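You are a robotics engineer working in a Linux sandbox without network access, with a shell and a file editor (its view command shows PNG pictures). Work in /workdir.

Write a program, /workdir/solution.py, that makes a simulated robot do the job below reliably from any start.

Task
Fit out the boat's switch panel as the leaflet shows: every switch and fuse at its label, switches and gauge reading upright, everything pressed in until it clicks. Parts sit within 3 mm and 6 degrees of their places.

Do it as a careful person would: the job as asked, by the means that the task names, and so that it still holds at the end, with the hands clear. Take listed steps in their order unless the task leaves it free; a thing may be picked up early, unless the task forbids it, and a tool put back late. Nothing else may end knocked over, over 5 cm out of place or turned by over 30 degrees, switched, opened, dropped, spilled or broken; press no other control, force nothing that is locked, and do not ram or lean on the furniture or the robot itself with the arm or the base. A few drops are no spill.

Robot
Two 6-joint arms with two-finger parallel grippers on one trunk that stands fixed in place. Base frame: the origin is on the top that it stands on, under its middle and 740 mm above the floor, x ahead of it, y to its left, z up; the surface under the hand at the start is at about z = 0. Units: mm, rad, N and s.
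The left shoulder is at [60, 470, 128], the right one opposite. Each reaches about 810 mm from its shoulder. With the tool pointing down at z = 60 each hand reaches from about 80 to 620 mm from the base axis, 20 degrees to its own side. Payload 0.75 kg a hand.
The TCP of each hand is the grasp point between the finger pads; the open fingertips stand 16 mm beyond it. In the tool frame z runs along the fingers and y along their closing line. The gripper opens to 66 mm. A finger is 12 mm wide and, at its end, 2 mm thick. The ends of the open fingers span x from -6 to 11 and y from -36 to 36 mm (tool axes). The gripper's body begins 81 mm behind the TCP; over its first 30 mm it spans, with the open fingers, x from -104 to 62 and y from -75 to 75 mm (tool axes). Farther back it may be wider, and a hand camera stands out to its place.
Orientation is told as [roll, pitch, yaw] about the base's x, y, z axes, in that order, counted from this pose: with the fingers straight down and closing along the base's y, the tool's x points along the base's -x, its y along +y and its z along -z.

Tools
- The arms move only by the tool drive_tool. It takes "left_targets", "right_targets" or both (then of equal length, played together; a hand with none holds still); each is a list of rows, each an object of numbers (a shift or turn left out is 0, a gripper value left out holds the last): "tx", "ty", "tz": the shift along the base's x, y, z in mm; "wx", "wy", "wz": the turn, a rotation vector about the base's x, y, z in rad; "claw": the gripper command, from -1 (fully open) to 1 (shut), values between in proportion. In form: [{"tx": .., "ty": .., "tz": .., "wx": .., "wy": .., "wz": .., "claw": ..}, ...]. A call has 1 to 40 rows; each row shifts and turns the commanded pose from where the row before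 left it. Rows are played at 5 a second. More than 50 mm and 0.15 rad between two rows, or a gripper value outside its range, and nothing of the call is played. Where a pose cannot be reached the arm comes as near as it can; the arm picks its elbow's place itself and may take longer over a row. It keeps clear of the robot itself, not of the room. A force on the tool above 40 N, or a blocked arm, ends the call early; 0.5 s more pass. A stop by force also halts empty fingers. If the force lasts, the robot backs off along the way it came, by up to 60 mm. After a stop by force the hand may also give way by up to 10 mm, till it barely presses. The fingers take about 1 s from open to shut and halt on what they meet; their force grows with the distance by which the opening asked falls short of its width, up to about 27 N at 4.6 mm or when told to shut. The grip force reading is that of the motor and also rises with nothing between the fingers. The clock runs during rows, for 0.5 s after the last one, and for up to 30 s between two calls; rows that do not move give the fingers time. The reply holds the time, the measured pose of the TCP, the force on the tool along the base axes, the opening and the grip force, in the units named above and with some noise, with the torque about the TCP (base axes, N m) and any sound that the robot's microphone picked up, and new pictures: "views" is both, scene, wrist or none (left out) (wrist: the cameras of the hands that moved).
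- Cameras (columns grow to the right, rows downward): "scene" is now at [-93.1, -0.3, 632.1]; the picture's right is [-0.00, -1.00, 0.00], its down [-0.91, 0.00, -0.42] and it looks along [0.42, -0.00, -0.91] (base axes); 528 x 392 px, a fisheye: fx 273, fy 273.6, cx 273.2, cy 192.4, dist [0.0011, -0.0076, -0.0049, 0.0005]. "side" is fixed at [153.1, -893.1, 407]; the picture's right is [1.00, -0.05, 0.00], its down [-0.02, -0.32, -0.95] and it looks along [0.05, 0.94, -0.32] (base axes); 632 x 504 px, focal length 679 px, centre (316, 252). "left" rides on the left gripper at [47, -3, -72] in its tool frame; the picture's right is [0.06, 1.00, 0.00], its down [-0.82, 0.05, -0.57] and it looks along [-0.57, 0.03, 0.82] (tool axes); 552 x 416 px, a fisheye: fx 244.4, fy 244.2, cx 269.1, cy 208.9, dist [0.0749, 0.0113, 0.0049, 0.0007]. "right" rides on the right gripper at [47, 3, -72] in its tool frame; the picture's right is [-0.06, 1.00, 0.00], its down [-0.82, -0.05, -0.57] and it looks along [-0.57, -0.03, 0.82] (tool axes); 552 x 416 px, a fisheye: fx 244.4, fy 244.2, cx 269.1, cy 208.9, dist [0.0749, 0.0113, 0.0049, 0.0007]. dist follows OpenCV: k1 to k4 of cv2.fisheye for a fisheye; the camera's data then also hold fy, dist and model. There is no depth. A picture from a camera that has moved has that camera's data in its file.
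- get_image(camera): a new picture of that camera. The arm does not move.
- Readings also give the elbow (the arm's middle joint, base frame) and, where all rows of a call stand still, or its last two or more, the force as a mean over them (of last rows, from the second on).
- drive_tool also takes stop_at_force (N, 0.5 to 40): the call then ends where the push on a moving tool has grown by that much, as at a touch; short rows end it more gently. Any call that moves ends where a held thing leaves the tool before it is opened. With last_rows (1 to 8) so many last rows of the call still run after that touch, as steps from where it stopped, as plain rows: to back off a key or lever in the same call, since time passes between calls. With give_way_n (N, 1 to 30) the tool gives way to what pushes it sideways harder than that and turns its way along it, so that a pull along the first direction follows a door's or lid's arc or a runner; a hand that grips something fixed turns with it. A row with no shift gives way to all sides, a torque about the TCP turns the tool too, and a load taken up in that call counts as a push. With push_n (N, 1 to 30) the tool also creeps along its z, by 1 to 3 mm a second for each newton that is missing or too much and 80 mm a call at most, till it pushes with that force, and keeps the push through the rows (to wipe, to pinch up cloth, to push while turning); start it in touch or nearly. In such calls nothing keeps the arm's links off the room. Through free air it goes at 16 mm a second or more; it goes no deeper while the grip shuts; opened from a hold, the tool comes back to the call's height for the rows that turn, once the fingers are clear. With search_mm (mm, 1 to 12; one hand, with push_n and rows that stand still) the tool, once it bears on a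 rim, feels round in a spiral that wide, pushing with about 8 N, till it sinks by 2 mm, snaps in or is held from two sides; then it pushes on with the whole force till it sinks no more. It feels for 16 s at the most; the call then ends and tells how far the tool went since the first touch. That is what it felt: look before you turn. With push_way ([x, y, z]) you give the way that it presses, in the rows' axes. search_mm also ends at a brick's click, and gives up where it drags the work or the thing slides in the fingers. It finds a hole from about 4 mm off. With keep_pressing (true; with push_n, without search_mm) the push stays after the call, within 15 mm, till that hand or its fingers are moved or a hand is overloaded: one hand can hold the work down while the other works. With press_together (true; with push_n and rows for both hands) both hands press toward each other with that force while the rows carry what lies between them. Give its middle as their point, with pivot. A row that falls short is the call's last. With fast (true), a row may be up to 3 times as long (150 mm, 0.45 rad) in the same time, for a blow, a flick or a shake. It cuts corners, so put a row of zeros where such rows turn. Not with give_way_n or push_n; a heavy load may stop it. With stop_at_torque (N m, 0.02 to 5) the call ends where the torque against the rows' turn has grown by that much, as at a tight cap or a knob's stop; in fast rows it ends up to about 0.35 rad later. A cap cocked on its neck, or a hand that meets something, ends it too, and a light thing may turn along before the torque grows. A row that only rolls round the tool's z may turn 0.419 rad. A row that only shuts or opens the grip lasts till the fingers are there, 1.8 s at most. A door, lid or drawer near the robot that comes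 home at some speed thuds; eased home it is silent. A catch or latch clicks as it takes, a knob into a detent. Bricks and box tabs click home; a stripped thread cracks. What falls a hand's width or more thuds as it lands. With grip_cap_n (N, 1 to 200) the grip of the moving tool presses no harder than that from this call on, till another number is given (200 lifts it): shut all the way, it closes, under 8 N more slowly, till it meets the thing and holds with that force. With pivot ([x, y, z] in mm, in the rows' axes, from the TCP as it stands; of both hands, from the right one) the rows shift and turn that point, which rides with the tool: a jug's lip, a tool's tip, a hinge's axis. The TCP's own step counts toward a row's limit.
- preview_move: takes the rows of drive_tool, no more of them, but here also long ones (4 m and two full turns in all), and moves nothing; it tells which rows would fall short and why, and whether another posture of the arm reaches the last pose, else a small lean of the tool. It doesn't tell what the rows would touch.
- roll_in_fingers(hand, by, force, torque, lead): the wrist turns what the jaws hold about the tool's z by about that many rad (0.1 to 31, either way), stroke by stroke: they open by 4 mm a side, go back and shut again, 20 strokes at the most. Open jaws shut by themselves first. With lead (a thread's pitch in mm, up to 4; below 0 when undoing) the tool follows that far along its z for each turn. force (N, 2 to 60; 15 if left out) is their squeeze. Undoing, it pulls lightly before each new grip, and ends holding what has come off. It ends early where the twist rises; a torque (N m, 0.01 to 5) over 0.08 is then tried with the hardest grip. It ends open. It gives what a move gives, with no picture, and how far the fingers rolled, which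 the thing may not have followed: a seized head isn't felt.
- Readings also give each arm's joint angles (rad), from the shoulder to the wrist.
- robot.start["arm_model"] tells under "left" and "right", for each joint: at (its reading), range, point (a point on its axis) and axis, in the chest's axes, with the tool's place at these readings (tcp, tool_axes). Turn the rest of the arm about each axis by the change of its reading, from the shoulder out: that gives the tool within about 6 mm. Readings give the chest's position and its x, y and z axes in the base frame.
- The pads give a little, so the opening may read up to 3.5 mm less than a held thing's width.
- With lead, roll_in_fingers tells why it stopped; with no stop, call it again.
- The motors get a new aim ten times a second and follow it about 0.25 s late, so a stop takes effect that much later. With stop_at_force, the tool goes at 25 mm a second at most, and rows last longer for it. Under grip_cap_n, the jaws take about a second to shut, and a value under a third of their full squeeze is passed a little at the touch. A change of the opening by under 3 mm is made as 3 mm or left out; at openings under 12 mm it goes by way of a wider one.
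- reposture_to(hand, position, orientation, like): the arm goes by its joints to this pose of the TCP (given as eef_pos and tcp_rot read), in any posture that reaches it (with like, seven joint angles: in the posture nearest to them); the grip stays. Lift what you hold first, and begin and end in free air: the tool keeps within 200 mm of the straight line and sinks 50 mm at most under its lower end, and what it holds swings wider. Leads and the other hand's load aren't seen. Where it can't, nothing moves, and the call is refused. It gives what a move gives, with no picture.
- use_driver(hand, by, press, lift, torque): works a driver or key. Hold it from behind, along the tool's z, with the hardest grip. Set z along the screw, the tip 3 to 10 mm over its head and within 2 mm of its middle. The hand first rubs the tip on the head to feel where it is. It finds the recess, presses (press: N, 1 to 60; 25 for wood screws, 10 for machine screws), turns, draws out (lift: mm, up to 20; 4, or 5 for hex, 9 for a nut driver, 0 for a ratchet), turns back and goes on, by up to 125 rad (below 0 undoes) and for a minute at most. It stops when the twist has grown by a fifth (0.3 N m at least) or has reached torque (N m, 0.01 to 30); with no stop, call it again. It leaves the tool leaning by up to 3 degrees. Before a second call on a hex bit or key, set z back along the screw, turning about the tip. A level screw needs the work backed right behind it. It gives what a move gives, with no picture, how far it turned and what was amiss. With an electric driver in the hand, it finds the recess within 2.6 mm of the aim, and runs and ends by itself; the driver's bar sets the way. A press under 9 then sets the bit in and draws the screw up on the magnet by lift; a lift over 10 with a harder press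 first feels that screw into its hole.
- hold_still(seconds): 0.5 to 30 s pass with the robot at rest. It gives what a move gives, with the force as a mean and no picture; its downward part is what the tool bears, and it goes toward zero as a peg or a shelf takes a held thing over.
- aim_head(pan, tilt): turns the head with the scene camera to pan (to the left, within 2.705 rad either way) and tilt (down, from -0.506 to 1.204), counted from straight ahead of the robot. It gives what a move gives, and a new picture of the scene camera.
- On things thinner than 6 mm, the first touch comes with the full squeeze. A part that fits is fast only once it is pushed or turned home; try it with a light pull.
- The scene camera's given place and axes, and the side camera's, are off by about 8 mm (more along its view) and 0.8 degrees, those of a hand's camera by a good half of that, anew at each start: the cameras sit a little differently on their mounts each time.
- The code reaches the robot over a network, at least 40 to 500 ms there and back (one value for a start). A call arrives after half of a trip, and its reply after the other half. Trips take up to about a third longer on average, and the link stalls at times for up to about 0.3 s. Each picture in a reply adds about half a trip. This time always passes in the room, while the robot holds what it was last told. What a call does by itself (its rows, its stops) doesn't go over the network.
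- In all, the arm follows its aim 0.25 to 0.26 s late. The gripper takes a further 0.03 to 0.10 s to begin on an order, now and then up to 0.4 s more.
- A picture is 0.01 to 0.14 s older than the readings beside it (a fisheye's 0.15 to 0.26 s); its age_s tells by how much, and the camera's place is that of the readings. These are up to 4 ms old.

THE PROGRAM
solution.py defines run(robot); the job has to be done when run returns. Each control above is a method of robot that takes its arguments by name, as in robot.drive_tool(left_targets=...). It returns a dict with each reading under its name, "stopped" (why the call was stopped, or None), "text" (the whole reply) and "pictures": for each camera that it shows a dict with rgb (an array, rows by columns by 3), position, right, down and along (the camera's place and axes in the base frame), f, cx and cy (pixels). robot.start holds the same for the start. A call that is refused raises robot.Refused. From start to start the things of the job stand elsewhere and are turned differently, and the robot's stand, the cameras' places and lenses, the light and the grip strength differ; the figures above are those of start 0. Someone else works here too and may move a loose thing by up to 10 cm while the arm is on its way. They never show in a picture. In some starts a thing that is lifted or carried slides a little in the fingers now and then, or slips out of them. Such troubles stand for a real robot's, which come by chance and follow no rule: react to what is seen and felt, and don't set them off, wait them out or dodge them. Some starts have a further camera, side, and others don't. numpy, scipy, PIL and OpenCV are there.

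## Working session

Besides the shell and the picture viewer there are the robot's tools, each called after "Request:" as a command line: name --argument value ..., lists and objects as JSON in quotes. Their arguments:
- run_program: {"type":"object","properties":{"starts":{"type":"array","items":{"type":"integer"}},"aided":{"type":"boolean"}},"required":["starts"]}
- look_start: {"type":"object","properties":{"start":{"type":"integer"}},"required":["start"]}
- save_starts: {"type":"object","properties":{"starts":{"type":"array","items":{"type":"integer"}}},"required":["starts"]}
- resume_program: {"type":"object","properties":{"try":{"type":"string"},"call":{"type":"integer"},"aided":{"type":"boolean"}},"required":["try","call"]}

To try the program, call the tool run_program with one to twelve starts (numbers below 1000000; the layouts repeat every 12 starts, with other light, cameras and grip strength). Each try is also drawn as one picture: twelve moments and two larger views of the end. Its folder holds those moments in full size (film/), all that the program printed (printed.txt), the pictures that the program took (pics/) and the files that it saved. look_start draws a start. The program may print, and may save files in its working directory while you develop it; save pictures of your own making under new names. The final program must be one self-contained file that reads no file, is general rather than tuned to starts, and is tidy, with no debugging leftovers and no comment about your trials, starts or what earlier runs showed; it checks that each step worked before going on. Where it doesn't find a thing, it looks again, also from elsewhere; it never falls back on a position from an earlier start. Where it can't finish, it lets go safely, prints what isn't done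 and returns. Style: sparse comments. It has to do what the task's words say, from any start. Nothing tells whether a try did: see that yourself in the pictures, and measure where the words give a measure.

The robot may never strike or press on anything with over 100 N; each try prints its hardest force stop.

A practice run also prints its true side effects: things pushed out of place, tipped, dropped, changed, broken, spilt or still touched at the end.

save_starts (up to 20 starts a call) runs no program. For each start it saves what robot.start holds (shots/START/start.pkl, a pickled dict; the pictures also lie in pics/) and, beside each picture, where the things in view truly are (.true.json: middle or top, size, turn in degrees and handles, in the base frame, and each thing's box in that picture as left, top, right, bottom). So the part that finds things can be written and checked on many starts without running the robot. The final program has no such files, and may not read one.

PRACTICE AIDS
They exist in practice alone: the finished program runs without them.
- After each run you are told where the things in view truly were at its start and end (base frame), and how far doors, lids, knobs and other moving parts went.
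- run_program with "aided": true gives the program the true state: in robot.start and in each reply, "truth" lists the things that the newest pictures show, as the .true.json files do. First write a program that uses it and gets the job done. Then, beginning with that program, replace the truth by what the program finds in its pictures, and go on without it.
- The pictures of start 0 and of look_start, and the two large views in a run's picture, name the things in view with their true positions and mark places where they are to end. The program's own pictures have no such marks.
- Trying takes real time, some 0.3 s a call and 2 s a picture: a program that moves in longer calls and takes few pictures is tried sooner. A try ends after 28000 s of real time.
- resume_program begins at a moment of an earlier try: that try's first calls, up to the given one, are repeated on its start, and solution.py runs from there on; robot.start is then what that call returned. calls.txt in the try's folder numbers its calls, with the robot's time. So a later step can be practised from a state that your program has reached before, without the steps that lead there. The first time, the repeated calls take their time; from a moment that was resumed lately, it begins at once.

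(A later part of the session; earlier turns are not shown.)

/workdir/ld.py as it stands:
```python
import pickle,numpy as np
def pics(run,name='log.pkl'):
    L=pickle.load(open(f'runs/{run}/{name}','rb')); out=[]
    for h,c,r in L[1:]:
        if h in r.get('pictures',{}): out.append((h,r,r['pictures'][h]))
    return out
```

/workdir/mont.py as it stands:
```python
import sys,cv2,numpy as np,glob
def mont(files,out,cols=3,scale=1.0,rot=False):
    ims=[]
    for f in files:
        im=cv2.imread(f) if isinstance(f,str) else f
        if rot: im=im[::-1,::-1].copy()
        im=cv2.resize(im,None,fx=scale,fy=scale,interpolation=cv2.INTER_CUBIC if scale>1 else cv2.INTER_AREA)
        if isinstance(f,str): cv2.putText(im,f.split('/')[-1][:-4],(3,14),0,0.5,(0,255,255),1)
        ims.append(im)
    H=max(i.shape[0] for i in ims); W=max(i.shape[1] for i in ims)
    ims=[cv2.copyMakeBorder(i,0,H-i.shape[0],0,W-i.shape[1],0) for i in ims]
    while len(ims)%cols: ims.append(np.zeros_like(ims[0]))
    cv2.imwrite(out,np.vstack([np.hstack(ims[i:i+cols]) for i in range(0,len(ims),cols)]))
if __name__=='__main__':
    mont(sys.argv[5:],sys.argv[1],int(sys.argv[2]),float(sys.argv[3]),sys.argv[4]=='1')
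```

```bash
cd /workdir; ls; ls runs; wc -l src/*.py *.py; cat src/a_geom.py src/b_vision.py
```

```text
base0.py
cal1.pkl
cal1.py
cal2.py
dev.py
explore.py
kin0.py
ld.py
m_fing.py
m_fing2.py
m_fing3.py
m_panel.py
m_panel2.py
mont.py
mount0.pkl
panel0.pkl
panel1.pkl
pics
runs
shots
solution.py
src
start0
t1.py
t2.py
t3.py
v
vis0.py
zoom.py
002_start1
003_start0
005_start0
006_start0
007_start0
007_start1
007_start3
007_start6
007_start8
   76 src/a_geom.py
  221 src/b_vision.py
   91 src/c_models.py
   53 src/d_kin.py
   21 base0.py
   17 cal1.py
   30 cal2.py
   80 dev.py
   30 explore.py
   28 kin0.py
    6 ld.py
   30 m_fing.py
   29 m_fing2.py
   30 m_fing3.py
   35 m_panel.py
   32 m_panel2.py
   15 mont.py
  471 solution.py
   13 t1.py
    4 t2.py
    7 t3.py
   20 vis0.py
    6 zoom.py
 1345 total
"""Fits out the boat's switch panel: switches, then fuses, then gauge, outlet and dust cap."""
import itertools

import cv2
import numpy as np
from scipy.ndimage import convolve1d, gaussian_filter1d
from scipy.optimize import least_squares
from scipy.spatial.transform import Rotation

PI = np.pi
HANDS = ("left", "right")


# ---------------------------------------------------------------- poses (4 x 4, mm and rad)

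def frame(rot=None, pos=(0, 0, 0)):
    m = np.eye(4)
    if rot is not None:
        m[:3, :3] = rot
    m[:3, 3] = pos
    return m


def shift(x=0.0, y=0.0, z=0.0):
    return frame(None, (x, y, z))


def turn(x=0.0, y=0.0, z=0.0):
    return frame(cv2.Rodrigues(np.array([x, y, z], float))[0])


def flat(x, y, yaw, z=0.0):
    return shift(x, y, z) @ turn(z=yaw)


def pose_of(v):
    return shift(*v[:3]) @ turn(*v[3:])


def vector_of(m):
    return np.r_[m[:3, 3], Rotation.from_matrix(m[:3, :3]).as_rotvec()]


def inverse(m):
    return frame(m[:3, :3].T, -m[:3, :3].T @ m[:3, 3])


def apply(m, points):
    return np.asarray(points, float) @ m[:3, :3].T + m[:3, 3]


def yaw_of(m):
    return np.arctan2(m[1, 0] - m[0, 1], m[0, 0] + m[1, 1])


def tilt_of(m):
    return np.arccos(np.clip(m[2, 2], -1, 1))


def wrap(angle, period=2 * PI):
    return (angle + period / 2) % period - period / 2


def unit(v):
    return v / (np.linalg.norm(v, axis=-1, keepdims=True) + 1e-12)


def adjoint(m):
    """Takes a small motion given in the frame m to the frame that m is given in."""
    rot, (x, y, z) = m[:3, :3], m[:3, 3]
    return np.block([[rot, np.array([[0, -z, y], [z, 0, -x], [-y, x, 0]]) @ rot], [np.zeros((3, 3)), rot]])


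def spread(*sigmas):
    return np.diag(np.square(sigmas))


# ---------------------------------------------------------------- pictures and solid models

class Picture:
    def __init__(self, data):
        self.rgb = np.ascontiguousarray(data["rgb"])
        self.image = self.rgb.astype(np.float32)
        axes = np.array([data["right"], data["down"], data["along"]]).T
        self.pose = frame(Rotation.from_matrix(axes).as_matrix(), data["position"])
        self.focal = np.array([data["f"], data.get("fy", data["f"])])
        self.centre = np.array([data["cx"], data["cy"]])
        self.size = np.array(self.rgb.shape[1::-1])
        self.angles = np.linspace(0, 1.45, 2000)
        if data.get("model") == "fisheye":
            self.radii = self.angles * np.polyval([*data["dist"][::-1], 1], self.angles ** 2)
        else:
            self.radii = np.tan(self.angles)

    def project(self, p):
        r = np.hypot(p[..., 0], p[..., 1]) + 1e-9
        radius = np.interp(np.arctan2(r, p[..., 2]), self.angles, self.radii, right=9.0)
        return p[..., :2] * (radius / r)[..., None] * self.focal + self.centre

    def rays(self, pixels):
        xy = (np.asarray(pixels, float) - self.centre) / self.focal
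        r = np.hypot(xy[..., 0], xy[..., 1])[..., None] + 1e-9
        angle = np.interp(r, self.radii, self.angles)
        return np.concatenate([np.sin(angle) * xy / r, np.cos(angle)], -1)

    def shows(self, pixels, margin=4):
        within = np.all((pixels > margin) & (pixels < self.size - 1 - margin), -1)
        return within & (np.linalg.norm(pixels - self.size / 2, axis=-1) < 0.53 * self.size[0] - margin)

    def sample(self, pixels):
        p = pixels.astype(np.float32)
        return cv2.remap(self.image, p[..., 0], p[..., 1], cv2.INTER_CUBIC, borderMode=cv2.BORDER_REPLICATE)


class Solid:
    """A convex body between two outlines, less its holes. Only bodies with a weight are tracked."""

    def __init__(self, low, high, colour, side=None, holes=(), weight=1.0):
        n = len(low)
        self.corners = np.vstack([low, high])
        self.middle = self.corners.mean(0)
        self.radius = np.linalg.norm(self.corners - self.middle, axis=1).max()
        after = np.roll(np.arange(n), -1)
        normals = [np.cross(low[n // 3] - low[0], low[2 * n // 3] - low[0]),
                   np.cross(high[n // 3] - high[0], high[2 * n // 3] - high[0]),
                   *np.cross(high[after] - low, high - low[after])]
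        anchors = np.vstack([low[0], high[0], (low + high[after]) / 2])
        self.normals = unit(np.array(normals))
        self.normals *= np.sign(np.sum(self.normals * (anchors - self.middle), 1))[:, None]
        self.offsets = np.sum(self.normals * anchors, 1)
        self.colours = np.array([colour, colour] + [colour if side is None else side] * n, float)
        self.holes, self.weight = holes, weight
        i = np.arange(n)
        self.edges = np.vstack([np.c_[i, after, 0 * i, i + 2], np.c_[i + n, after + n, 0 * i + 1, i + 2],
                                np.c_[after, after + n, i + 2, after + 2]])
        self.smooth = np.sum(self.normals[self.edges[:, 2]] * self.normals[self.edges[:, 3]], 1) > 0.7

    def span(self, eye, rays):
        slope = rays @ self.normals.T
        t = (self.offsets - self.normals @ eye) / np.where(np.abs(slope) < 1e-9, 1e-9, slope)
        front, back = np.where(slope < -1e-9, t, -1e9), np.where(slope < -1e-9, 1e9, t)
        return front.max(1), back.min(1), front.argmax(1), back.argmin(1)

    def cast(self, eye, rays, up):
        near, far, face, _ = self.span(eye, rays)
        colour, normal = self.colours[face], self.normals[face]
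        for hole in self.holes:
            enter, leave, _, wall = hole.span(eye, rays)
            inside = (enter <= near + 1e-3) & (near < leave)
            near[inside], colour[inside] = leave[inside], hole.colours[wall[inside]]
            normal[inside] = -hole.normals[wall[inside]]
        near[(near >= far) | (near < 0)] = np.inf
        return near, colour * (0.62 + 0.38 * np.clip(normal @ up, -0.3, 1))[:, None]

    def outline(self, eye, spacing, hole=False):
        """Points on the edges that can show from the eye, and the edges' directions."""
        facing = (self.normals @ eye > self.offsets)[self.edges[:, 2:]]
        chosen = np.where(self.smooth, facing[:, 0] != facing[:, 1], hole | facing.any(1))
        a, b = self.corners[self.edges[chosen, 0]], self.corners[self.edges[chosen, 1]]
        length = np.linalg.norm(b - a, axis=1)
        at = np.arange(spacing / 2, length.sum(), spacing)
        k = np.searchsorted(np.cumsum(length), at)
        part = (at - (np.cumsum(length) - length)[k]) / length[k]
        return a[k] + part[:, None] * (b - a)[k], unit(b - a)[k]


def oblong(x, y, z, at=(0, 0), corner=0.0):
    if corner:
        angles = (np.arange(4)[:, None] + np.linspace(0, 1, 4)).ravel() * PI / 2
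        signs = np.repeat([[1, 1], [-1, 1], [-1, -1], [1, -1]], 4, 0)
        xy = signs * (x / 2 - corner, y / 2 - corner) + corner * np.c_[np.cos(angles), np.sin(angles)]
    else:
        xy = np.array([[1, 1], [-1, 1], [-1, -1], [1, -1]]) * (x / 2, y / 2)
    return np.c_[xy + at, np.full(len(xy), z)]


def circle(diameter, z, at=(0, 0), n=32):
    angles = np.arange(n) * 2 * PI / n
    radius = diameter / 2 * (1 + PI ** 2 / (3 * n * n))
    return np.c_[at[0] + radius * np.cos(angles), at[1] + radius * np.sin(angles), np.full(n, z)]


def box(x, y, z0, z1, colour, at=(0, 0), corner=0.0, **more):
    return Solid(oblong(x, y, z0, at, corner), oblong(x, y, z1, at, corner), colour, **more)


def disc(diameter, z0, z1, colour, at=(0, 0), n=32, **more):
    return Solid(circle(diameter, z0, at, n), circle(diameter, z1, at, n), colour, **more)


def render(scene, rays, up, ground):
    """Depth, colour and number of the model that each ray meets. Poses are in the camera's frame."""
    depth, owner = np.full(len(rays), np.inf), np.full(len(rays), -1)
    colour = np.tile(np.asarray(ground, float), (len(rays), 1))
    for number, (solids, pose) in enumerate(scene):
        eye, local = inverse(pose)[:3, 3], rays @ pose[:3, :3]
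        for solid in solids:
            to = solid.middle - eye
            reach = to @ to - solid.radius ** 2
            near = np.flatnonzero(local @ to > np.sqrt(reach)) if reach > 0 else np.arange(len(rays))
            if len(near):
                t, c = solid.cast(eye, local[near], up @ pose[:3, :3])
                first = t < depth[near]
                depth[near[first]], colour[near[first]], owner[near[first]] = t[first], c[first], number
    return depth, colour, owner


class Edges:
    """Compares the picture with the model's expected look across each of its visible edges."""

    def __init__(self, picture, solids, pose, others, up, ground, reach, spacing=7.0):
        eye, scene = inverse(pose)[:3, 3], [(solids, pose), *others]
        found = [(np.zeros((0, 3)), np.zeros((0, 3)), np.zeros(0))]
        for solid in solids:
            for body in (solid, *solid.holes):
                if body.weight:
                    step = spacing * max(np.linalg.norm(body.middle - eye), 60) / picture.focal[0]
                    points, ways = body.outline(eye, step, body is not solid)
                    found.append((points, ways, np.full(len(points), body.weight)))
        points, ways, weight = (np.concatenate(x) for x in zip(*found))
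        seen = apply(pose, points)
        keep = picture.shows(picture.project(seen), 6)
        keep[keep] = render(scene, unit(seen[keep]), up, ground)[0] > np.linalg.norm(seen[keep], axis=1) - 0.6
        points, ways, weight = points[keep], ways[keep], weight[keep]
        self.picture, self.points, self.weight = picture, points, weight
        if len(points) == 0:
            return
        pixels = picture.project(apply(pose, points))
        along = unit(picture.project(apply(pose, points + 0.1 * ways)) - pixels)
        across = along[:, ::-1] * (1, -1)

        def line(half):
            return pixels[:, None] + np.arange(-half + 0.25, half, 0.5)[:, None] * across[:, None]

        colours = render(scene, picture.rays(line(6)).reshape(-1, 3), up, ground)[1].reshape(len(points), -1, 3)
        middle = np.linalg.norm(colours[:, 12] - colours[:, 11], axis=1)
        blurred = gaussian_filter1d(colours ** 2.2, 1.35, 1, mode="nearest") ** (1 / 2.2)  # lenses blur light
        model = np.diff(gaussian_filter1d(blurred, 1.2, 1, mode="nearest"), axis=1)[:, 4:-4]
        real = sum(picture.sample(line(reach + 4) + k * along[:, None]) for k in (-1.5, 0, 1.5)) / 3
        real = np.diff(gaussian_filter1d(real, 1.0, 1, mode="nearest"), axis=1)
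        window = np.exp(-0.5 * (np.arange(-7, 8) / 3.6) ** 2)
        windows = np.lib.stride_tricks.sliding_window_view(real, 15, axis=1)
        overlap = np.einsum("nsck,nkc,k->ns", windows, model, window)
        energy = convolve1d(np.sum(real ** 2, 2), window, axis=1)[:, 7:-7]
        expected = np.sum(model ** 2, 2) @ window
        score = overlap / np.sqrt((energy + 0.15 * expected[:, None] + 8) * (expected[:, None] + 1e-6))
        score *= np.minimum(1, 1.6 * np.sqrt((expected[:, None] + 8) / (energy + 8))) ** 0.5
        keep = middle > 18
        self.points, self.pixels, self.across = points[keep], pixels[keep], across[keep]
        self.weight = (weight * np.minimum(1, middle / 90))[keep]
        self.score, self.overlap, self.reach = score[keep], overlap[keep], reach

    def offsets(self, pose):
        return np.sum((self.picture.project(apply(pose, self.points)) - self.pixels) * self.across, 1)

    def match(self, pose, width):
        """For each edge point: how far off the nearest good match lies, and how good it is."""
        now, steps = self.offsets(pose), np.arange(-self.reach, self.reach + 0.25, 0.5)
        peak = np.zeros(self.score.shape, bool)
        peak[:, 1:-1] = (self.overlap[:, 1:-1] >= self.overlap[:, 2:]) & (self.overlap[:, 1:-1] > self.overlap[:, :-2])
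        good = peak * np.clip((self.score - 0.4) / 0.4, 0, 1)
        k = np.clip((good / (1 + ((steps - now[:, None]) / width) ** 2)).argmax(1), 1, len(steps) - 2)
        rows = np.arange(len(k))
        a, b, c = (self.overlap[rows, k + j] for j in (-1, 0, 1))
        return steps[k] + 0.25 * np.clip((c - a) / (2 * b - a - c + 1e-9), -1, 1) - now, good[rows, k]


class Fit:
    """A model's pose in the camera's frame, from a guess and its covariance (in the model's frame)."""

    def __init__(self, picture, solids, guess, covariance, others=(), up=None, ground=(165, 160, 140),
                 reaches=(8, 4, 3), start=None):
        up = guess[:3, 2] if up is None else up
        prior = np.linalg.inv(covariance)
        self.pose, self.quality, self.support = guess if start is None else start, 0.0, 0.0
        self.information = np.zeros((6, 6))
        for reach in reaches:
            edges = Edges(picture, solids, self.pose, others, up, ground, reach, 4.0 + reach * 0.6)
            if len(edges.points) < 5:
                self.quality = self.support = 0.0
                return
            base = edges.offsets(self.pose)
            slopes = np.array([(edges.offsets(self.pose @ pose_of(d)) - base) / d.sum()
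                               for d in np.diag([0.05] * 3 + [0.001] * 3)]).T
            for width in np.geomspace(reach * 0.6, max(0.7, reach * 0.2), 5):
                error, good = edges.match(self.pose, width)
                weight = edges.weight * good / (1 + (error / width) ** 2) ** 2
                self.information = (slopes.T * weight) @ slopes / max(width, 0.8) ** 2
                pull = (slopes.T * weight) @ error / max(width, 0.8) ** 2
                pull += prior @ vector_of(inverse(self.pose) @ guess)
                self.pose = self.pose @ pose_of(np.linalg.solve(self.information + prior, pull))
        error, good = edges.match(self.pose, 1.0)
        self.edges, self.error, self.weight = edges, error, weight
        self.support = np.sum(edges.weight * good * (np.abs(error) < 1.2))
        self.quality = self.support / edges.weight.sum()
        self.covariance = np.linalg.inv(self.information + prior)
```

```bash
cd /workdir; cat src/c_models.py src/d_kin.py dev.py explore.py
```

```text
# ---------------------------------------------------------------- the things, measured in mm

TABLE = (160, 152, 132)
BLACK = (38, 38, 39)
PLATE_Z = 48.0
COLUMNS = -113.0 + 42.0 * np.arange(5)
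LABELS = {"orange": (166, 111, 37), "purple": (98, 64, 133), "red": (158, 51, 49), "yellow": (171, 148, 33),
          "blue": (59, 112, 178)}


def panel_model():
    """Origin in the middle of the plate's face, x along its writing."""
    solids, holes = [], [disc(29.2, -3, 0, (62, 64, 66), (107, y)) for y in (29, -29)]
    for x, colour in zip(COLUMNS, LABELS.values()):
        holes.append(box(22, 38.2, -4, 1, BLACK, (x, 10), weight=0))
        solids.append(box(29.1, 49.1, 0, 1.45, (44, 44, 45), (x, 10), side=(35, 35, 35),
                          holes=[box(22, 38.2, -3.1, 1.45, (40, 40, 40), (x, 10))]))
        solids.append(box(27.1, 13.1, 0, 10.1, (43, 43, 43), (x, -32), side=(32, 32, 32),
                          holes=[box(20.4, 6.6, 7, 10.1, (32, 32, 32), (x, -32)),
                                 box(16.3, 2.6, 1, 7, (8, 8, 8), (x, -32))]))
        solids.append(box(30.05, 13.15, -0.02, 0.02, colour, (x, -49.5), corner=2))
    solids.append(box(292, 119.6, -3, 0, (73, 77, 82), side=(85, 88, 92), holes=holes))
    solids += [box(15, 120, 6 - PLATE_Z, -3, (140, 112, 78), (x, 0), side=(110, 85, 55), weight=0) for x in (-141, 141)]
    solids.append(box(290, 112, -PLATE_Z, 6.1 - PLATE_Z, (72, 60, 43), weight=0))
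    solids.append(box(320, 128, -PLATE_Z, 6 - PLATE_Z, (124, 106, 77), side=(130, 108, 75), weight=0))
    return solids


def finger_model(opening):
    solids = []
    for side in (1, -1):
        def put(points):
            return (np.array(points, float) + (0, opening / 2, 0)) * (1, side, 1)

        ring = circle(20, 0, (15.5, -52), 10)[:, [0, 2, 1]]
        solids += [Solid(put([[7.8, -0.18, 16], [-2.8, -0.18, 16], [-2.8, -0.08, 16], [7.8, -0.08, 16]]),
                         put([[20.6, 7.24, -56], [-29.1, 7.24, -56], [-29.1, 35.6, -56], [20.6, 35.6, -56]]), BLACK),
                   Solid(put(ring + (0, 6.5, 0)), put(ring + (0, 32, 0)), BLACK, weight=0),
                   Solid(put(oblong(46, 22, -56, (-4, 18))), put(oblong(46, 22, -95, (-4, 18))), BLACK, weight=0)]
    return solids


PANEL = panel_model()


def top_view(solids, half, step):
    x, y = np.meshgrid(np.arange(-half[0], half[0] + 1e-6, step / 2), np.arange(-half[1], half[1] + 1e-6, step / 2))
    above = shift(z=5000) @ turn(x=PI)
    rays = unit(apply(inverse(above), np.c_[x.ravel(), y.ravel(), 0 * x.ravel()]))
    colours = render([(solids, inverse(above))], rays, np.array([0, 0, -1.0]), TABLE)[1]
    return cv2.GaussianBlur(colours.reshape(*x.shape, 3).astype(np.float32), (0, 0), 1.2)[::2, ::2]


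def plan_view(picture, camera, plane, half, step, hidden=()):
    """The picture as it falls on the xy plane of a frame, and where that is valid."""
    x, y = np.meshgrid(np.arange(-half[0], half[0] + 1e-6, step), np.arange(-half[1], half[1] + 1e-6, step))
    points = apply(inverse(camera) @ plane, np.stack([x, y, 0 * x], -1))
    pixels = picture.project(points)
    valid = picture.shows(pixels)
    if hidden:
        valid[valid] = render(hidden, unit(points[valid]), np.zeros(3), TABLE)[2] < 0
    return picture.sample(pixels), valid


def match_from_above(picture, camera, solids, half, around, reach, yaws, step, hidden=()):
    """Score and pose of the best match of a model's top view within reach of a pose."""
    def features(image):
        grey = image.mean(2, keepdims=True)
        return np.concatenate([grey, 2.5 * (image - grey)], 2).astype(np.float32)

    template, best = features(top_view(solids, half, step)), (-1.0, around)
    reach = step * np.ceil(reach / step)
    for yaw in yaws:
        plane = around @ turn(z=yaw)
        view, valid = plan_view(picture, camera, plane, np.add(half, reach), step, hidden)
        if valid.sum() < 50:
            continue
        view[~valid] = np.median(view[valid], 0)
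        _, score, _, at = cv2.minMaxLoc(cv2.matchTemplate(features(view), template, cv2.TM_CCOEFF_NORMED))
        if score > best[0]:
            best = score, plane @ shift(at[0] * step - reach, at[1] * step - reach)
    return best


def find_panel(picture):
    args = picture, picture.pose, PANEL, (156, 66)
    score, pose = match_from_above(*args, shift(200, 0, PLATE_Z), 330, np.radians(np.arange(0, 360, 5)), 3.0)
    score, pose = match_from_above(*args, pose, 12, np.radians(np.arange(-4, 4.1, 1)), 1.5)
    return score, pose


# ---------------------------------------------------------------- an arm's geometry

DOWN = turn(y=PI)


class Links:
    """Joints: waist, shoulder, elbow, forearm roll, wrist pitch, wrist roll; all turn right-handed."""

    def __init__(self, start, hand):
        model = start["arm_model"][hand]
        points = np.array(model["point"]) + start["chest position"]
        self.shoulder = points[1]
        upper = points[3] - points[1]
        self.upper, self.fore = np.linalg.norm(upper), np.linalg.norm(points[5] - points[3])
        self.hand = np.linalg.norm(np.add(model["tcp"], start["chest position"]) - points[5])
        out = np.cross(model["axis"][1], (0, 0, 1))
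        self.crank = np.arctan2(upper @ out, upper[2]) - model["at"][1]
        self.limits = np.delete(np.array(model["range"]), 2, 0)

    def frames(self, q):
        waist = frame(None, self.shoulder) @ turn(z=q[0])
        shoulder = waist @ turn(y=q[1])
        elbow = shoulder @ shift(self.upper * np.sin(self.crank), 0, self.upper * np.cos(self.crank)) @ turn(y=q[2])
        forearm = elbow @ shift(z=self.fore) @ turn(z=q[3])
        wrist = forearm @ turn(y=q[4])
        return waist, shoulder, elbow, forearm, wrist, wrist @ turn(z=q[5]) @ shift(z=self.hand)

    def tool(self, q):
        return self.frames(q)[-1]

    def jacobian(self, q):
        """The tool's motion per joint, in base axes."""
        frames = self.frames(q)
        axes = np.array([f[:3, k] for f, k in zip(frames, (2, 1, 1, 2, 1, 2))])
        return np.vstack([np.cross(axes, [frames[-1][:3, 3] - f[:3, 3] for f in frames]).T, axes.T])

    def joints(self, tool):
        """The posture for a tool pose; where that is too far off, the arm stretched toward it."""
        x, y, z = tool[:3, 3] - self.hand * tool[:3, 2] - self.shoulder
        span = np.sqrt(x * x + y * y + z * z)
        bend = np.arccos(np.clip((span ** 2 - self.upper ** 2 - self.fore ** 2) / (2 * self.upper * self.fore), -1, 1))
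        lean = np.arctan2(np.hypot(x, y), z) - np.arctan2(self.fore * np.sin(bend), self.upper + self.fore * np.cos(bend))
        waist = np.arctan2(y, x)
        rest = (turn(z=waist) @ turn(y=lean + bend))[:3, :3].T @ tool[:3, :3]
        return np.array([waist, lean - self.crank, bend + self.crank, np.arctan2(rest[1, 2], rest[0, 2]),
                         np.arccos(np.clip(rest[2, 2], -1, 1)), np.arctan2(rest[2, 1], -rest[2, 0])])

    def slack(self, tool):
        """How far, in rad, a pose lies from the joints' ends and from the stretched arm or wrist."""
        q = self.joints(tool)
        return min((q - self.limits[:, 0]).min(), (self.limits[:, 1] - q).min(), q[2] - self.crank - 0.3, q[4] - 0.15)

import glob,pickle,sys,json
import numpy as np
np.set_printoptions(precision=2,suppress=True,linewidth=200)
for f in sorted(glob.glob('/workdir/src/[a-y]_*.py')): exec(compile(open(f).read(),f,'exec'))
from mont import mont
from ld import pics
def draw(pic,fit=None,k=2,crop=None,g=0.7,pts=None):
    im=(255*(pic.rgb[...,::-1]/255.)**g).astype(np.uint8); im=cv2.resize(im,None,fx=k,fy=k,interpolation=cv2.INTER_CUBIC)
    for f in (fit if isinstance(fit,list) else [fit]):
        if f is None or not hasattr(f,'edges'): continue
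        px=pic.project(apply(f.pose,f.edges.points))
        for p,w,w0 in zip(px,f.weight,f.edges.weight):
            cv2.circle(im,tuple(np.round(((p+.5)*k-.5)*16).astype(int)),20,(0,255,0) if w>0.3*w0 else (0,0,255),-1,cv2.LINE_AA,4)
    if pts is not None:
        for p in pts: cv2.circle(im,tuple(np.round(((p+.5)*k-.5)*16).astype(int)),20,(255,255,0),-1,cv2.LINE_AA,4)
    if crop is not None:
        (x,y),w=np.round(np.array(crop[:2])*k).astype(int),int(crop[2]*k)
        x=np.clip(x,0,im.shape[1]); y=np.clip(y,0,im.shape[0])
        im=cv2.copyMakeBorder(im,w,w,w,w,0)[y:y+2*w,x:x+2*w]
    return im[::-1,::-1].copy()
def synth(pic,scene,up,ground=(165,160,140)):
    px=np.stack(np.meshgrid(np.arange(pic.size[0]),np.arange(pic.size[1])),-1)
    return np.clip(render(scene,pic.rays(px).reshape(-1,3),up,ground)[1],0,255).reshape(*px.shape[:2],3).astype(np.uint8)
def sample_ids(build,D,fit):
    """how each edge point moves with the dimensions: returns dict name -> (n,3) derivative"""
    def bodies(S): return [b for s in S for b in (s,*s.holes)]
    B=bodies(build(D)); P=fit.edges.points
    A=np.vstack([b.corners[b.edges[:,0]] for b in B]); Bb=np.vstack([b.corners[b.edges[:,1]] for b in B])
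    ok=np.concatenate([np.full(len(b.edges),b.weight>0) for b in B])
    d=Bb-A; t=np.clip(np.einsum('nec,ec->ne',P[:,None]-A,d)/(np.sum(d*d,1)+1e-12),0,1)
    dist=np.linalg.norm(P[:,None]-A-t[...,None]*d,axis=2)+(~ok)*9; e=dist.argmin(1); t=t[np.arange(len(P)),e]
    return e,t
def edge_table(S):
    B=[b for s in S for b in (s,*s.holes)]
    return np.vstack([b.corners[b.edges[:,0]] for b in B]),np.vstack([b.corners[b.edges[:,1]] for b in B])
def bundle(build,D,free,views,iters=4,sig=3.0,verbose=True,reaches=(4,3)):
    """views: list of dict(pic,pose,cov,guess,others,up); updates D and poses"""
    for it in range(iters):
        S=build(D); A0,B0=edge_table(S); dT={}
        for n in free:
            A1,B1=edge_table(build({**D,n:D[n]+0.02})); dT[n]=((A1-A0)/0.02,(B1-B0)/0.02)
        H=np.eye(len(free))/sig**2; g=np.zeros(len(free)); Q=[]; R=[]
        for v in views:
            f=Fit(v['pic'],S,v.get('guess',v['pose']),v['cov'],v.get('others',()),v.get('up'),reaches=reaches,start=v['pose'],**({'ground':v['ground']} if 'ground' in v else {})); v['pose']=f.pose; v['fit']=f; Q.append(f.quality)
            if not hasattr(f,'edges'): continue
            E=f.edges; e,t=sample_ids(build,D,f); base=E.offsets(f.pose)
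            Jp=np.array([(E.offsets(f.pose@pose_of(d))-base)/d.sum() for d in np.diag([0.05]*3+[0.001]*3)]).T
            Jd=[]
            for n in free:
                dp=dT[n][0][e]*(1-t[:,None])+dT[n][1][e]*t[:,None]
                Jd.append((np.sum((E.picture.project(apply(f.pose,E.points+0.02*dp))-E.pixels)*E.across,1)-base)/0.02)
            Jd=np.array(Jd).T; err,good=E.match(f.pose,1.0); w=E.weight*good/(1+(err/1.2)**2)**2/0.64
            pr=np.linalg.inv(v['cov']); Hpp=(Jp.T*w)@Jp+pr; Hpd=(Jp.T*w)@Jd; gp=(Jp.T*w)@err+pr@vector_of(inverse(f.pose)@v.get('guess',v['pose']))
            H+=(Jd.T*w)@Jd-Hpd.T@np.linalg.solve(Hpp,Hpd); g+=(Jd.T*w)@err-Hpd.T@np.linalg.solve(Hpp,gp)
            R.append(np.sqrt(np.sum(w*err**2)/(w.sum()+1e-9)))
        dx=np.linalg.solve(H,g)
        for n,x in zip(free,dx): D[n]+=x
        if verbose: print(it,'q',np.round(np.mean(Q),3),'rms',np.round(np.mean(R),3),'step',np.abs(dx).max().round(2))
    sd=np.sqrt(np.diag(np.linalg.inv(H)))
    if verbose: print(' '.join(f'{n}={D[n]:.2f}({s:.2f})' for n,s in zip(free,sd)))
    return D
def colours(views,S):
    """median real colour for each rendered colour"""
    from collections import defaultdict
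    A=defaultdict(list)
    for v in views:
        pic=v['pic']; px=np.stack(np.meshgrid(np.arange(pic.size[0]),np.arange(pic.size[1])),-1)
        d,c,o=render([(S,v['pose']),*v.get('others',())],pic.rays(px).reshape(-1,3),v['pose'][:3,2] if v.get('up') is None else v['up'],(0,0,0))
        key=(np.round(c/3).astype(int)@[1,256,65536]*(o==0)).reshape(px.shape[:2]).astype(np.float32)
        ok=(cv2.erode(key,np.ones((3,3)))==cv2.dilate(key,np.ones((3,3))))&(key>0)&pic.shows(px,10)
        for k in np.unique(key[ok]): A[int(k)].append(pic.rgb[ok&(key==k)])
    for k,x in sorted(A.items(),key=lambda a:-sum(map(len,a[1])))[:24]:
        x=np.vstack(x); print([k%256*3,k//256%256*3,k//65536*3],len(x),np.median(x,0),end=' | ')
    print()
def read(r,h): return frame(Rotation.from_euler('xyz',r[h+'_tcp_rot']).as_matrix(),r[h+'_eef_pos'])@DOWN
NOM={'left':pose_of([47.1,-3.5,-71.5,-0.4885,-0.4617,1.4589]),'right':pose_of([47.3,2.9,-72.3,-0.4666,-0.4979,1.5727])}
def fitmount(pic,h,w):
    g=inverse(NOM[h]); A=adjoint(NOM[h]); cov=A@spread(3.5,3.5,6,.006,.006,.006)@A.T
    return max((Fit(pic,finger_model(w),g,cov,up=-g[:3,2],reaches=(20,10,5,3),start=shift(*d)@g) for d in [(0,0,0),(6,0,0),(-6,0,0),(0,6,0),(0,-6,0)]),key=lambda f:f.support)
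DEG=np.array([1,1,1,57.3,57.3,57.3])
import pickle
def run(robot):
    rng=np.random.default_rng(int(abs(robot.start['pictures']['scene']['position'][1])*10)); log=[]
    r=robot.start; L={h:Links(r,h) for h in HANDS}
    def read(r,h): return frame(Rotation.from_euler('xyz',r[h+'_tcp_rot']).as_matrix(),r[h+'_eef_pos'])@DOWN
    cmd={h:read(r,h) for h in HANDS}
    def go(h,T,views='none'):
        q0,q1=L[h].joints(cmd[h]),L[h].joints(T); n=int(max(np.linalg.norm(T[:3,3]-cmd[h][:3,3])/28,np.abs(q1-q0).max()/0.075))+2; rows=[]
        for s in np.linspace(0,1,n+1)[1:]:
            N=L[h].tool(q0+(q1-q0)*s); N[2,3]=max(N[2,3],cmd[h][2,3]+(T[2,3]-cmd[h][2,3])/max(1,(1-s)*n+1))
            d=N[:3,3]-cmd[h][:3,3]; w=Rotation.from_matrix(N[:3,:3]@cmd[h][:3,:3].T).as_rotvec(); cmd[h]=N
            rows.append(dict(zip(('tx','ty','tz','wx','wy','wz'),map(float,np.r_[d,w]))))
        rows+=[{}]*3
        while rows:
            r=robot.drive_tool(**{h+'_targets':rows[:40]},views=views if len(rows)<=40 else 'none'); rows=rows[40:]
            if r['stopped'] or 'reach' in r['text']: print(r['text'][-300:]); cmd[h]=read(r,h); break
        log.append((h,cmd[h],r)); return r
    home={h:flat(250,s*430,-s*0.3,200)@DOWN for h,s in zip(HANDS,(1,-1))}
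    for h in HANDS: go(h,home[h],'wrist')
    r=robot.aim_head(pan=0,tilt=1.2); sc,P=find_panel(Picture(r['pictures']['scene'])); log.insert(0,(robot.start,P,r))
    for h,s in zip(HANDS,(1,-1)):
        k=0
        while k<22:
            p=np.array([rng.uniform(110,300),s*rng.uniform(-120,290),rng.uniform(105,150)])
            a=np.arctan2(*(P[:2,3]+[0,s*60]-p[:2])[::-1])+rng.normal()*0.5 if np.linalg.norm(P[:2,3]-p[:2])>130 else rng.uniform(-PI,PI)
            T=flat(p[0],p[1],a,p[2])@turn(x=rng.normal()*0.1,y=rng.uniform(-0.4,0.3))@DOWN
            if L[h].slack(T)<0.15 or abs(L[h].joints(T)[5])>2.2: continue
            go(h,T,'wrist'); k+=1
        go(h,home[h])
    pickle.dump(log,open('log.pkl','wb'))
```

```bash
cd /workdir; cat cal1.py cal2.py base0.py mont.py ld.py zoom.py; ls runs/*; ls shots | head -50; ls shots/0 shots/0/pics
```

```text
from dev import *
from multiprocessing import Pool
def one(s):
    log=pickle.load(open(f'runs/007_start{s}/log.pkl','rb')); st,P,_=log[0]; out=[]; mt={}; last={}
    for h,c,r in log[1:]:
        if h not in r['pictures']: continue
        pic=Picture(r['pictures'][h]); w=r[h+'_grip_width']
        if h not in mt: mt[h]=inverse(fitmount(pic,h,w).pose); continue
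        cam=read(r,h)@mt[h]; o=[(finger_model(w),inverse(mt[h]))]
        sc,G=match_from_above(pic,cam,PANEL,(156,66),last.get(h,P),30 if h in last else 50,np.radians(np.arange(-9,9.1,1.5)),2.0,o)
        f=Fit(pic,PANEL,inverse(cam)@G,spread(8,8,8,.05,.05,.03),o,reaches=(14,8,4,3))
        if f.quality>0.65: last[h]=G
        out.append(dict(s=s,h=h,cmd=c,read=read(r,h),pose=f.pose,info=f.information,q=f.quality,sup=f.support,sc=sc,mount=mt[h],force=r[h+'_ft_force']))
    print(s,[f"{o['sc']:.1f}/{o['q']:.2f}" for o in out if o['q']<0.7],len(out))
    return st,P,out
if __name__=='__main__':
    R=Pool(2).map(one,[0,1,3,6,8],1); pickle.dump(R,open('cal1.pkl','wb'))
from dev import *
R=pickle.load(open('cal1.pkl','rb'))
def loads(L,q):
    F=L.frames(q); ms=[(0.8,(F[1][:3,3]+F[2][:3,3])/2,1),(0.75,(F[2][:3,3]+F[3][:3,3])/2,2),(0.3,F[3][:3,3],3),(0.7,apply(F[5],[0,0,-120]),5)]
    return np.array([sum(m*9.81e-3*np.cross(p-F[j][:3,3],[0,0,-1])@F[j][:3,k] for m,p,n in ms if n>=j) for j,k in enumerate((2,1,1,2,1,2))])
def prep(st,out):
    L={h:Links(st,h) for h in HANDS}; O=[o for o in out if o['q']>0.68 and o['sup']>120]
    for o in O:
        o['qq']=L[o['h']].joints(o['read']); o['tau']=loads(L[o['h']],o['qq']); o['lag']=L[o['h']].joints(o['cmd'])-o['qq']
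    return L,O
def solve(st,P,out,mode):
    L,O=prep(st,out)
    def err(x):
        G=flat(x[0],x[1],x[2],x[3]); E=[]
        for o in O:
            k=HANDS.index(o['h']); y=x[4+k*30:34+k*30]
            q=o['qq']+y[:6]+y[12:18]*o['tau']+y[18:24]*np.tanh(o['lag']/0.002)*[1,0,0,1,0,1]+y[24:30]*np.tanh(o['tau']/0.03)*[0,0,0,1,1,1]
            t=L[o['h']].tool(q)@pose_of(y[6:12]); obs=G@inverse(o['pose'])@inverse(o['mount'])
            E.append(np.r_[obs[:3,3]-t[:3,3],Rotation.from_matrix(obs[:3,:3]@t[:3,:3].T).as_rotvec()])
        return np.array(E)
    sg=np.r_[[.05]*6,[1,1,1,.004,.004,.004],np.array([1e-6,.01,.01,.03,.03,1e-6])*(1 if 'c' in mode else 1e-4),[.01 if 'b' in mode else 1e-6]*6,[.01 if 'g' in mode else 1e-6]*6]
    x0=np.r_[P[0,3],P[1,3],yaw_of(P),48,np.zeros(60)]; S=np.r_[20,20,.03,5,sg,sg]
    s=least_squares(lambda z:np.r_[(err(x0+z*S)/[.5,.5,.5,.003,.003,.003]).ravel(),z],np.zeros(64),loss='soft_l1',max_nfev=12)
    x=x0+s.x*S; E=err(x); return x,E,O
if __name__=='__main__':
  for st,P,out in R[:int(sys.argv[2])]:
    for mode in sys.argv[1].split(','):
        x,E,O=solve(st,P,out,mode); print(out[0]['s'],mode,'panel',x[:4]*[1,1,57.3,1],'rms',np.sqrt((E**2).mean(0))*DEG)
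        for k in (0,1):
            y=x[4+k*30:34+k*30]; print('   off',y[:6]*57.3,'mt',y[6:12]*DEG,'c',y[13:17]*57.3,'b',y[[18,21,23]]*57.3,'g',y[27:30]*57.3)
import numpy as np, pickle, os, sys
from scipy.spatial.transform import Rotation as Rot
R0=np.diag([-1.,1,-1])
class B:
    def __init__(s,robot):
        s.robot=robot; s.r=robot.start; s.log=[('start',None,robot.start)]
        s.cmd={h:s.pose(h) for h in ('left','right')}
    def pose(s,h):
        return np.array(s.r[h+'_eef_pos']), Rot.from_euler('xyz',s.r[h+'_tcp_rot'])
    def go(s,h,p,rpy=(0,0,0),views='none',still=2,claw=None,step=35,**kw):
        p0,q0=s.cmd[h]; q=Rot.from_euler('xyz',rpy) if not isinstance(rpy,Rot) else rpy
        d=np.array(p,float)-p0; w=(q*q0.inv()).as_rotvec()
        n=int(max(np.linalg.norm(d)/step,np.linalg.norm(w)/0.12))+1
        row=dict(tx=d[0]/n,ty=d[1]/n,tz=d[2]/n,wx=w[0]/n,wy=w[1]/n,wz=w[2]/n)
        if claw is not None: row['claw']=claw
        s.r=s.robot.drive_tool(**{h+'_targets':[row]*n+[{}]*still},views=views,**kw)
        s.cmd[h]=(np.array(p,float),q)
        s.log.append((h,(np.array(p,float),q.as_matrix()),s.r))
        if s.r['stopped'] or 'reach' in s.r['text']: print(h,p,rpy,s.r['text'])
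        return s.r
    def save(s,n='log.pkl'): pickle.dump(s.log,open(n,'wb'))
import sys,cv2,numpy as np,glob
def mont(files,out,cols=3,scale=1.0,rot=False):
    ims=[]
    for f in files:
        im=cv2.imread(f) if isinstance(f,str) else f
        if rot: im=im[::-1,::-1].copy()
        im=cv2.resize(im,None,fx=scale,fy=scale,interpolation=cv2.INTER_CUBIC if scale>1 else cv2.INTER_AREA)
        if isinstance(f,str): cv2.putText(im,f.split('/')[-1][:-4],(3,14),0,0.5,(0,255,255),1)
        ims.append(im)
    H=max(i.shape[0] for i in ims); W=max(i.shape[1] for i in ims)
    ims=[cv2.copyMakeBorder(i,0,H-i.shape[0],0,W-i.shape[1],0) for i in ims]
    while len(ims)%cols: ims.append(np.zeros_like(ims[0]))
    cv2.imwrite(out,np.vstack([np.hstack(ims[i:i+cols]) for i in range(0,len(ims),cols)]))
if __name__=='__main__':
    mont(sys.argv[5:],sys.argv[1],int(sys.argv[2]),float(sys.argv[3]),sys.argv[4]=='1')
import pickle,numpy as np
def pics(run,name='log.pkl'):
    L=pickle.load(open(f'runs/{run}/{name}','rb')); out=[]
    for h,c,r in L[1:]:
        if h in r.get('pictures',{}): out.append((h,r,r['pictures'][h]))
    return out
import cv2,numpy as np
def z(rgb,cx,cy,w=50,k=5,g=0.6,rot=True):
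    im=rgb[::-1,::-1,::-1] if rot else rgb[...,::-1]
    im=cv2.copyMakeBorder(np.ascontiguousarray(im),w,w,w,w,0)[int(cy):int(cy)+2*w,int(cx):int(cx)+2*w]
    im=(255*(im/255.)**g).astype(np.uint8)
    return cv2.resize(im,None,fx=k,fy=k,interpolation=cv2.INTER_CUBIC)
runs/002_start1:
pics

runs/003_start0:
calls.txt
film
film.png
pics
printed.txt
solution.py

runs/005_start0:
calls.txt
film
film.png
log.pkl
pics
printed.txt
solution.py

runs/006_start0:
calls.txt
film
film.png
log.pkl
pics
printed.txt
solution.py

runs/007_start0:
calls.txt
film
film.png
log.pkl
pics
printed.txt
solution.py

runs/007_start1:
calls.txt
film
film.png
log.pkl
pics
printed.txt
solution.py

runs/007_start3:
calls.txt
film
film.png
log.pkl
pics
printed.txt
solution.py

runs/007_start6:
calls.txt
film
film.png
log.pkl
pics
printed.txt
solution.py

runs/007_start8:
calls.txt
film
film.png
log.pkl
pics
printed.txt
solution.py
0
1
10
11
12
13
14
15
16
17
18
19
2
20
21
22
23
24
28
3
30
31
33
36
4
40
5
52
6
7
8
9
shots/0:
pics
start.pkl

shots/0/pics:
000_left.json
000_left.png
000_left.true.json
000_right.json
000_right.png
000_right.true.json
000_scene.json
000_scene.png
000_scene.true.json
000_side.json
000_side.png
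000_side.true.json
```

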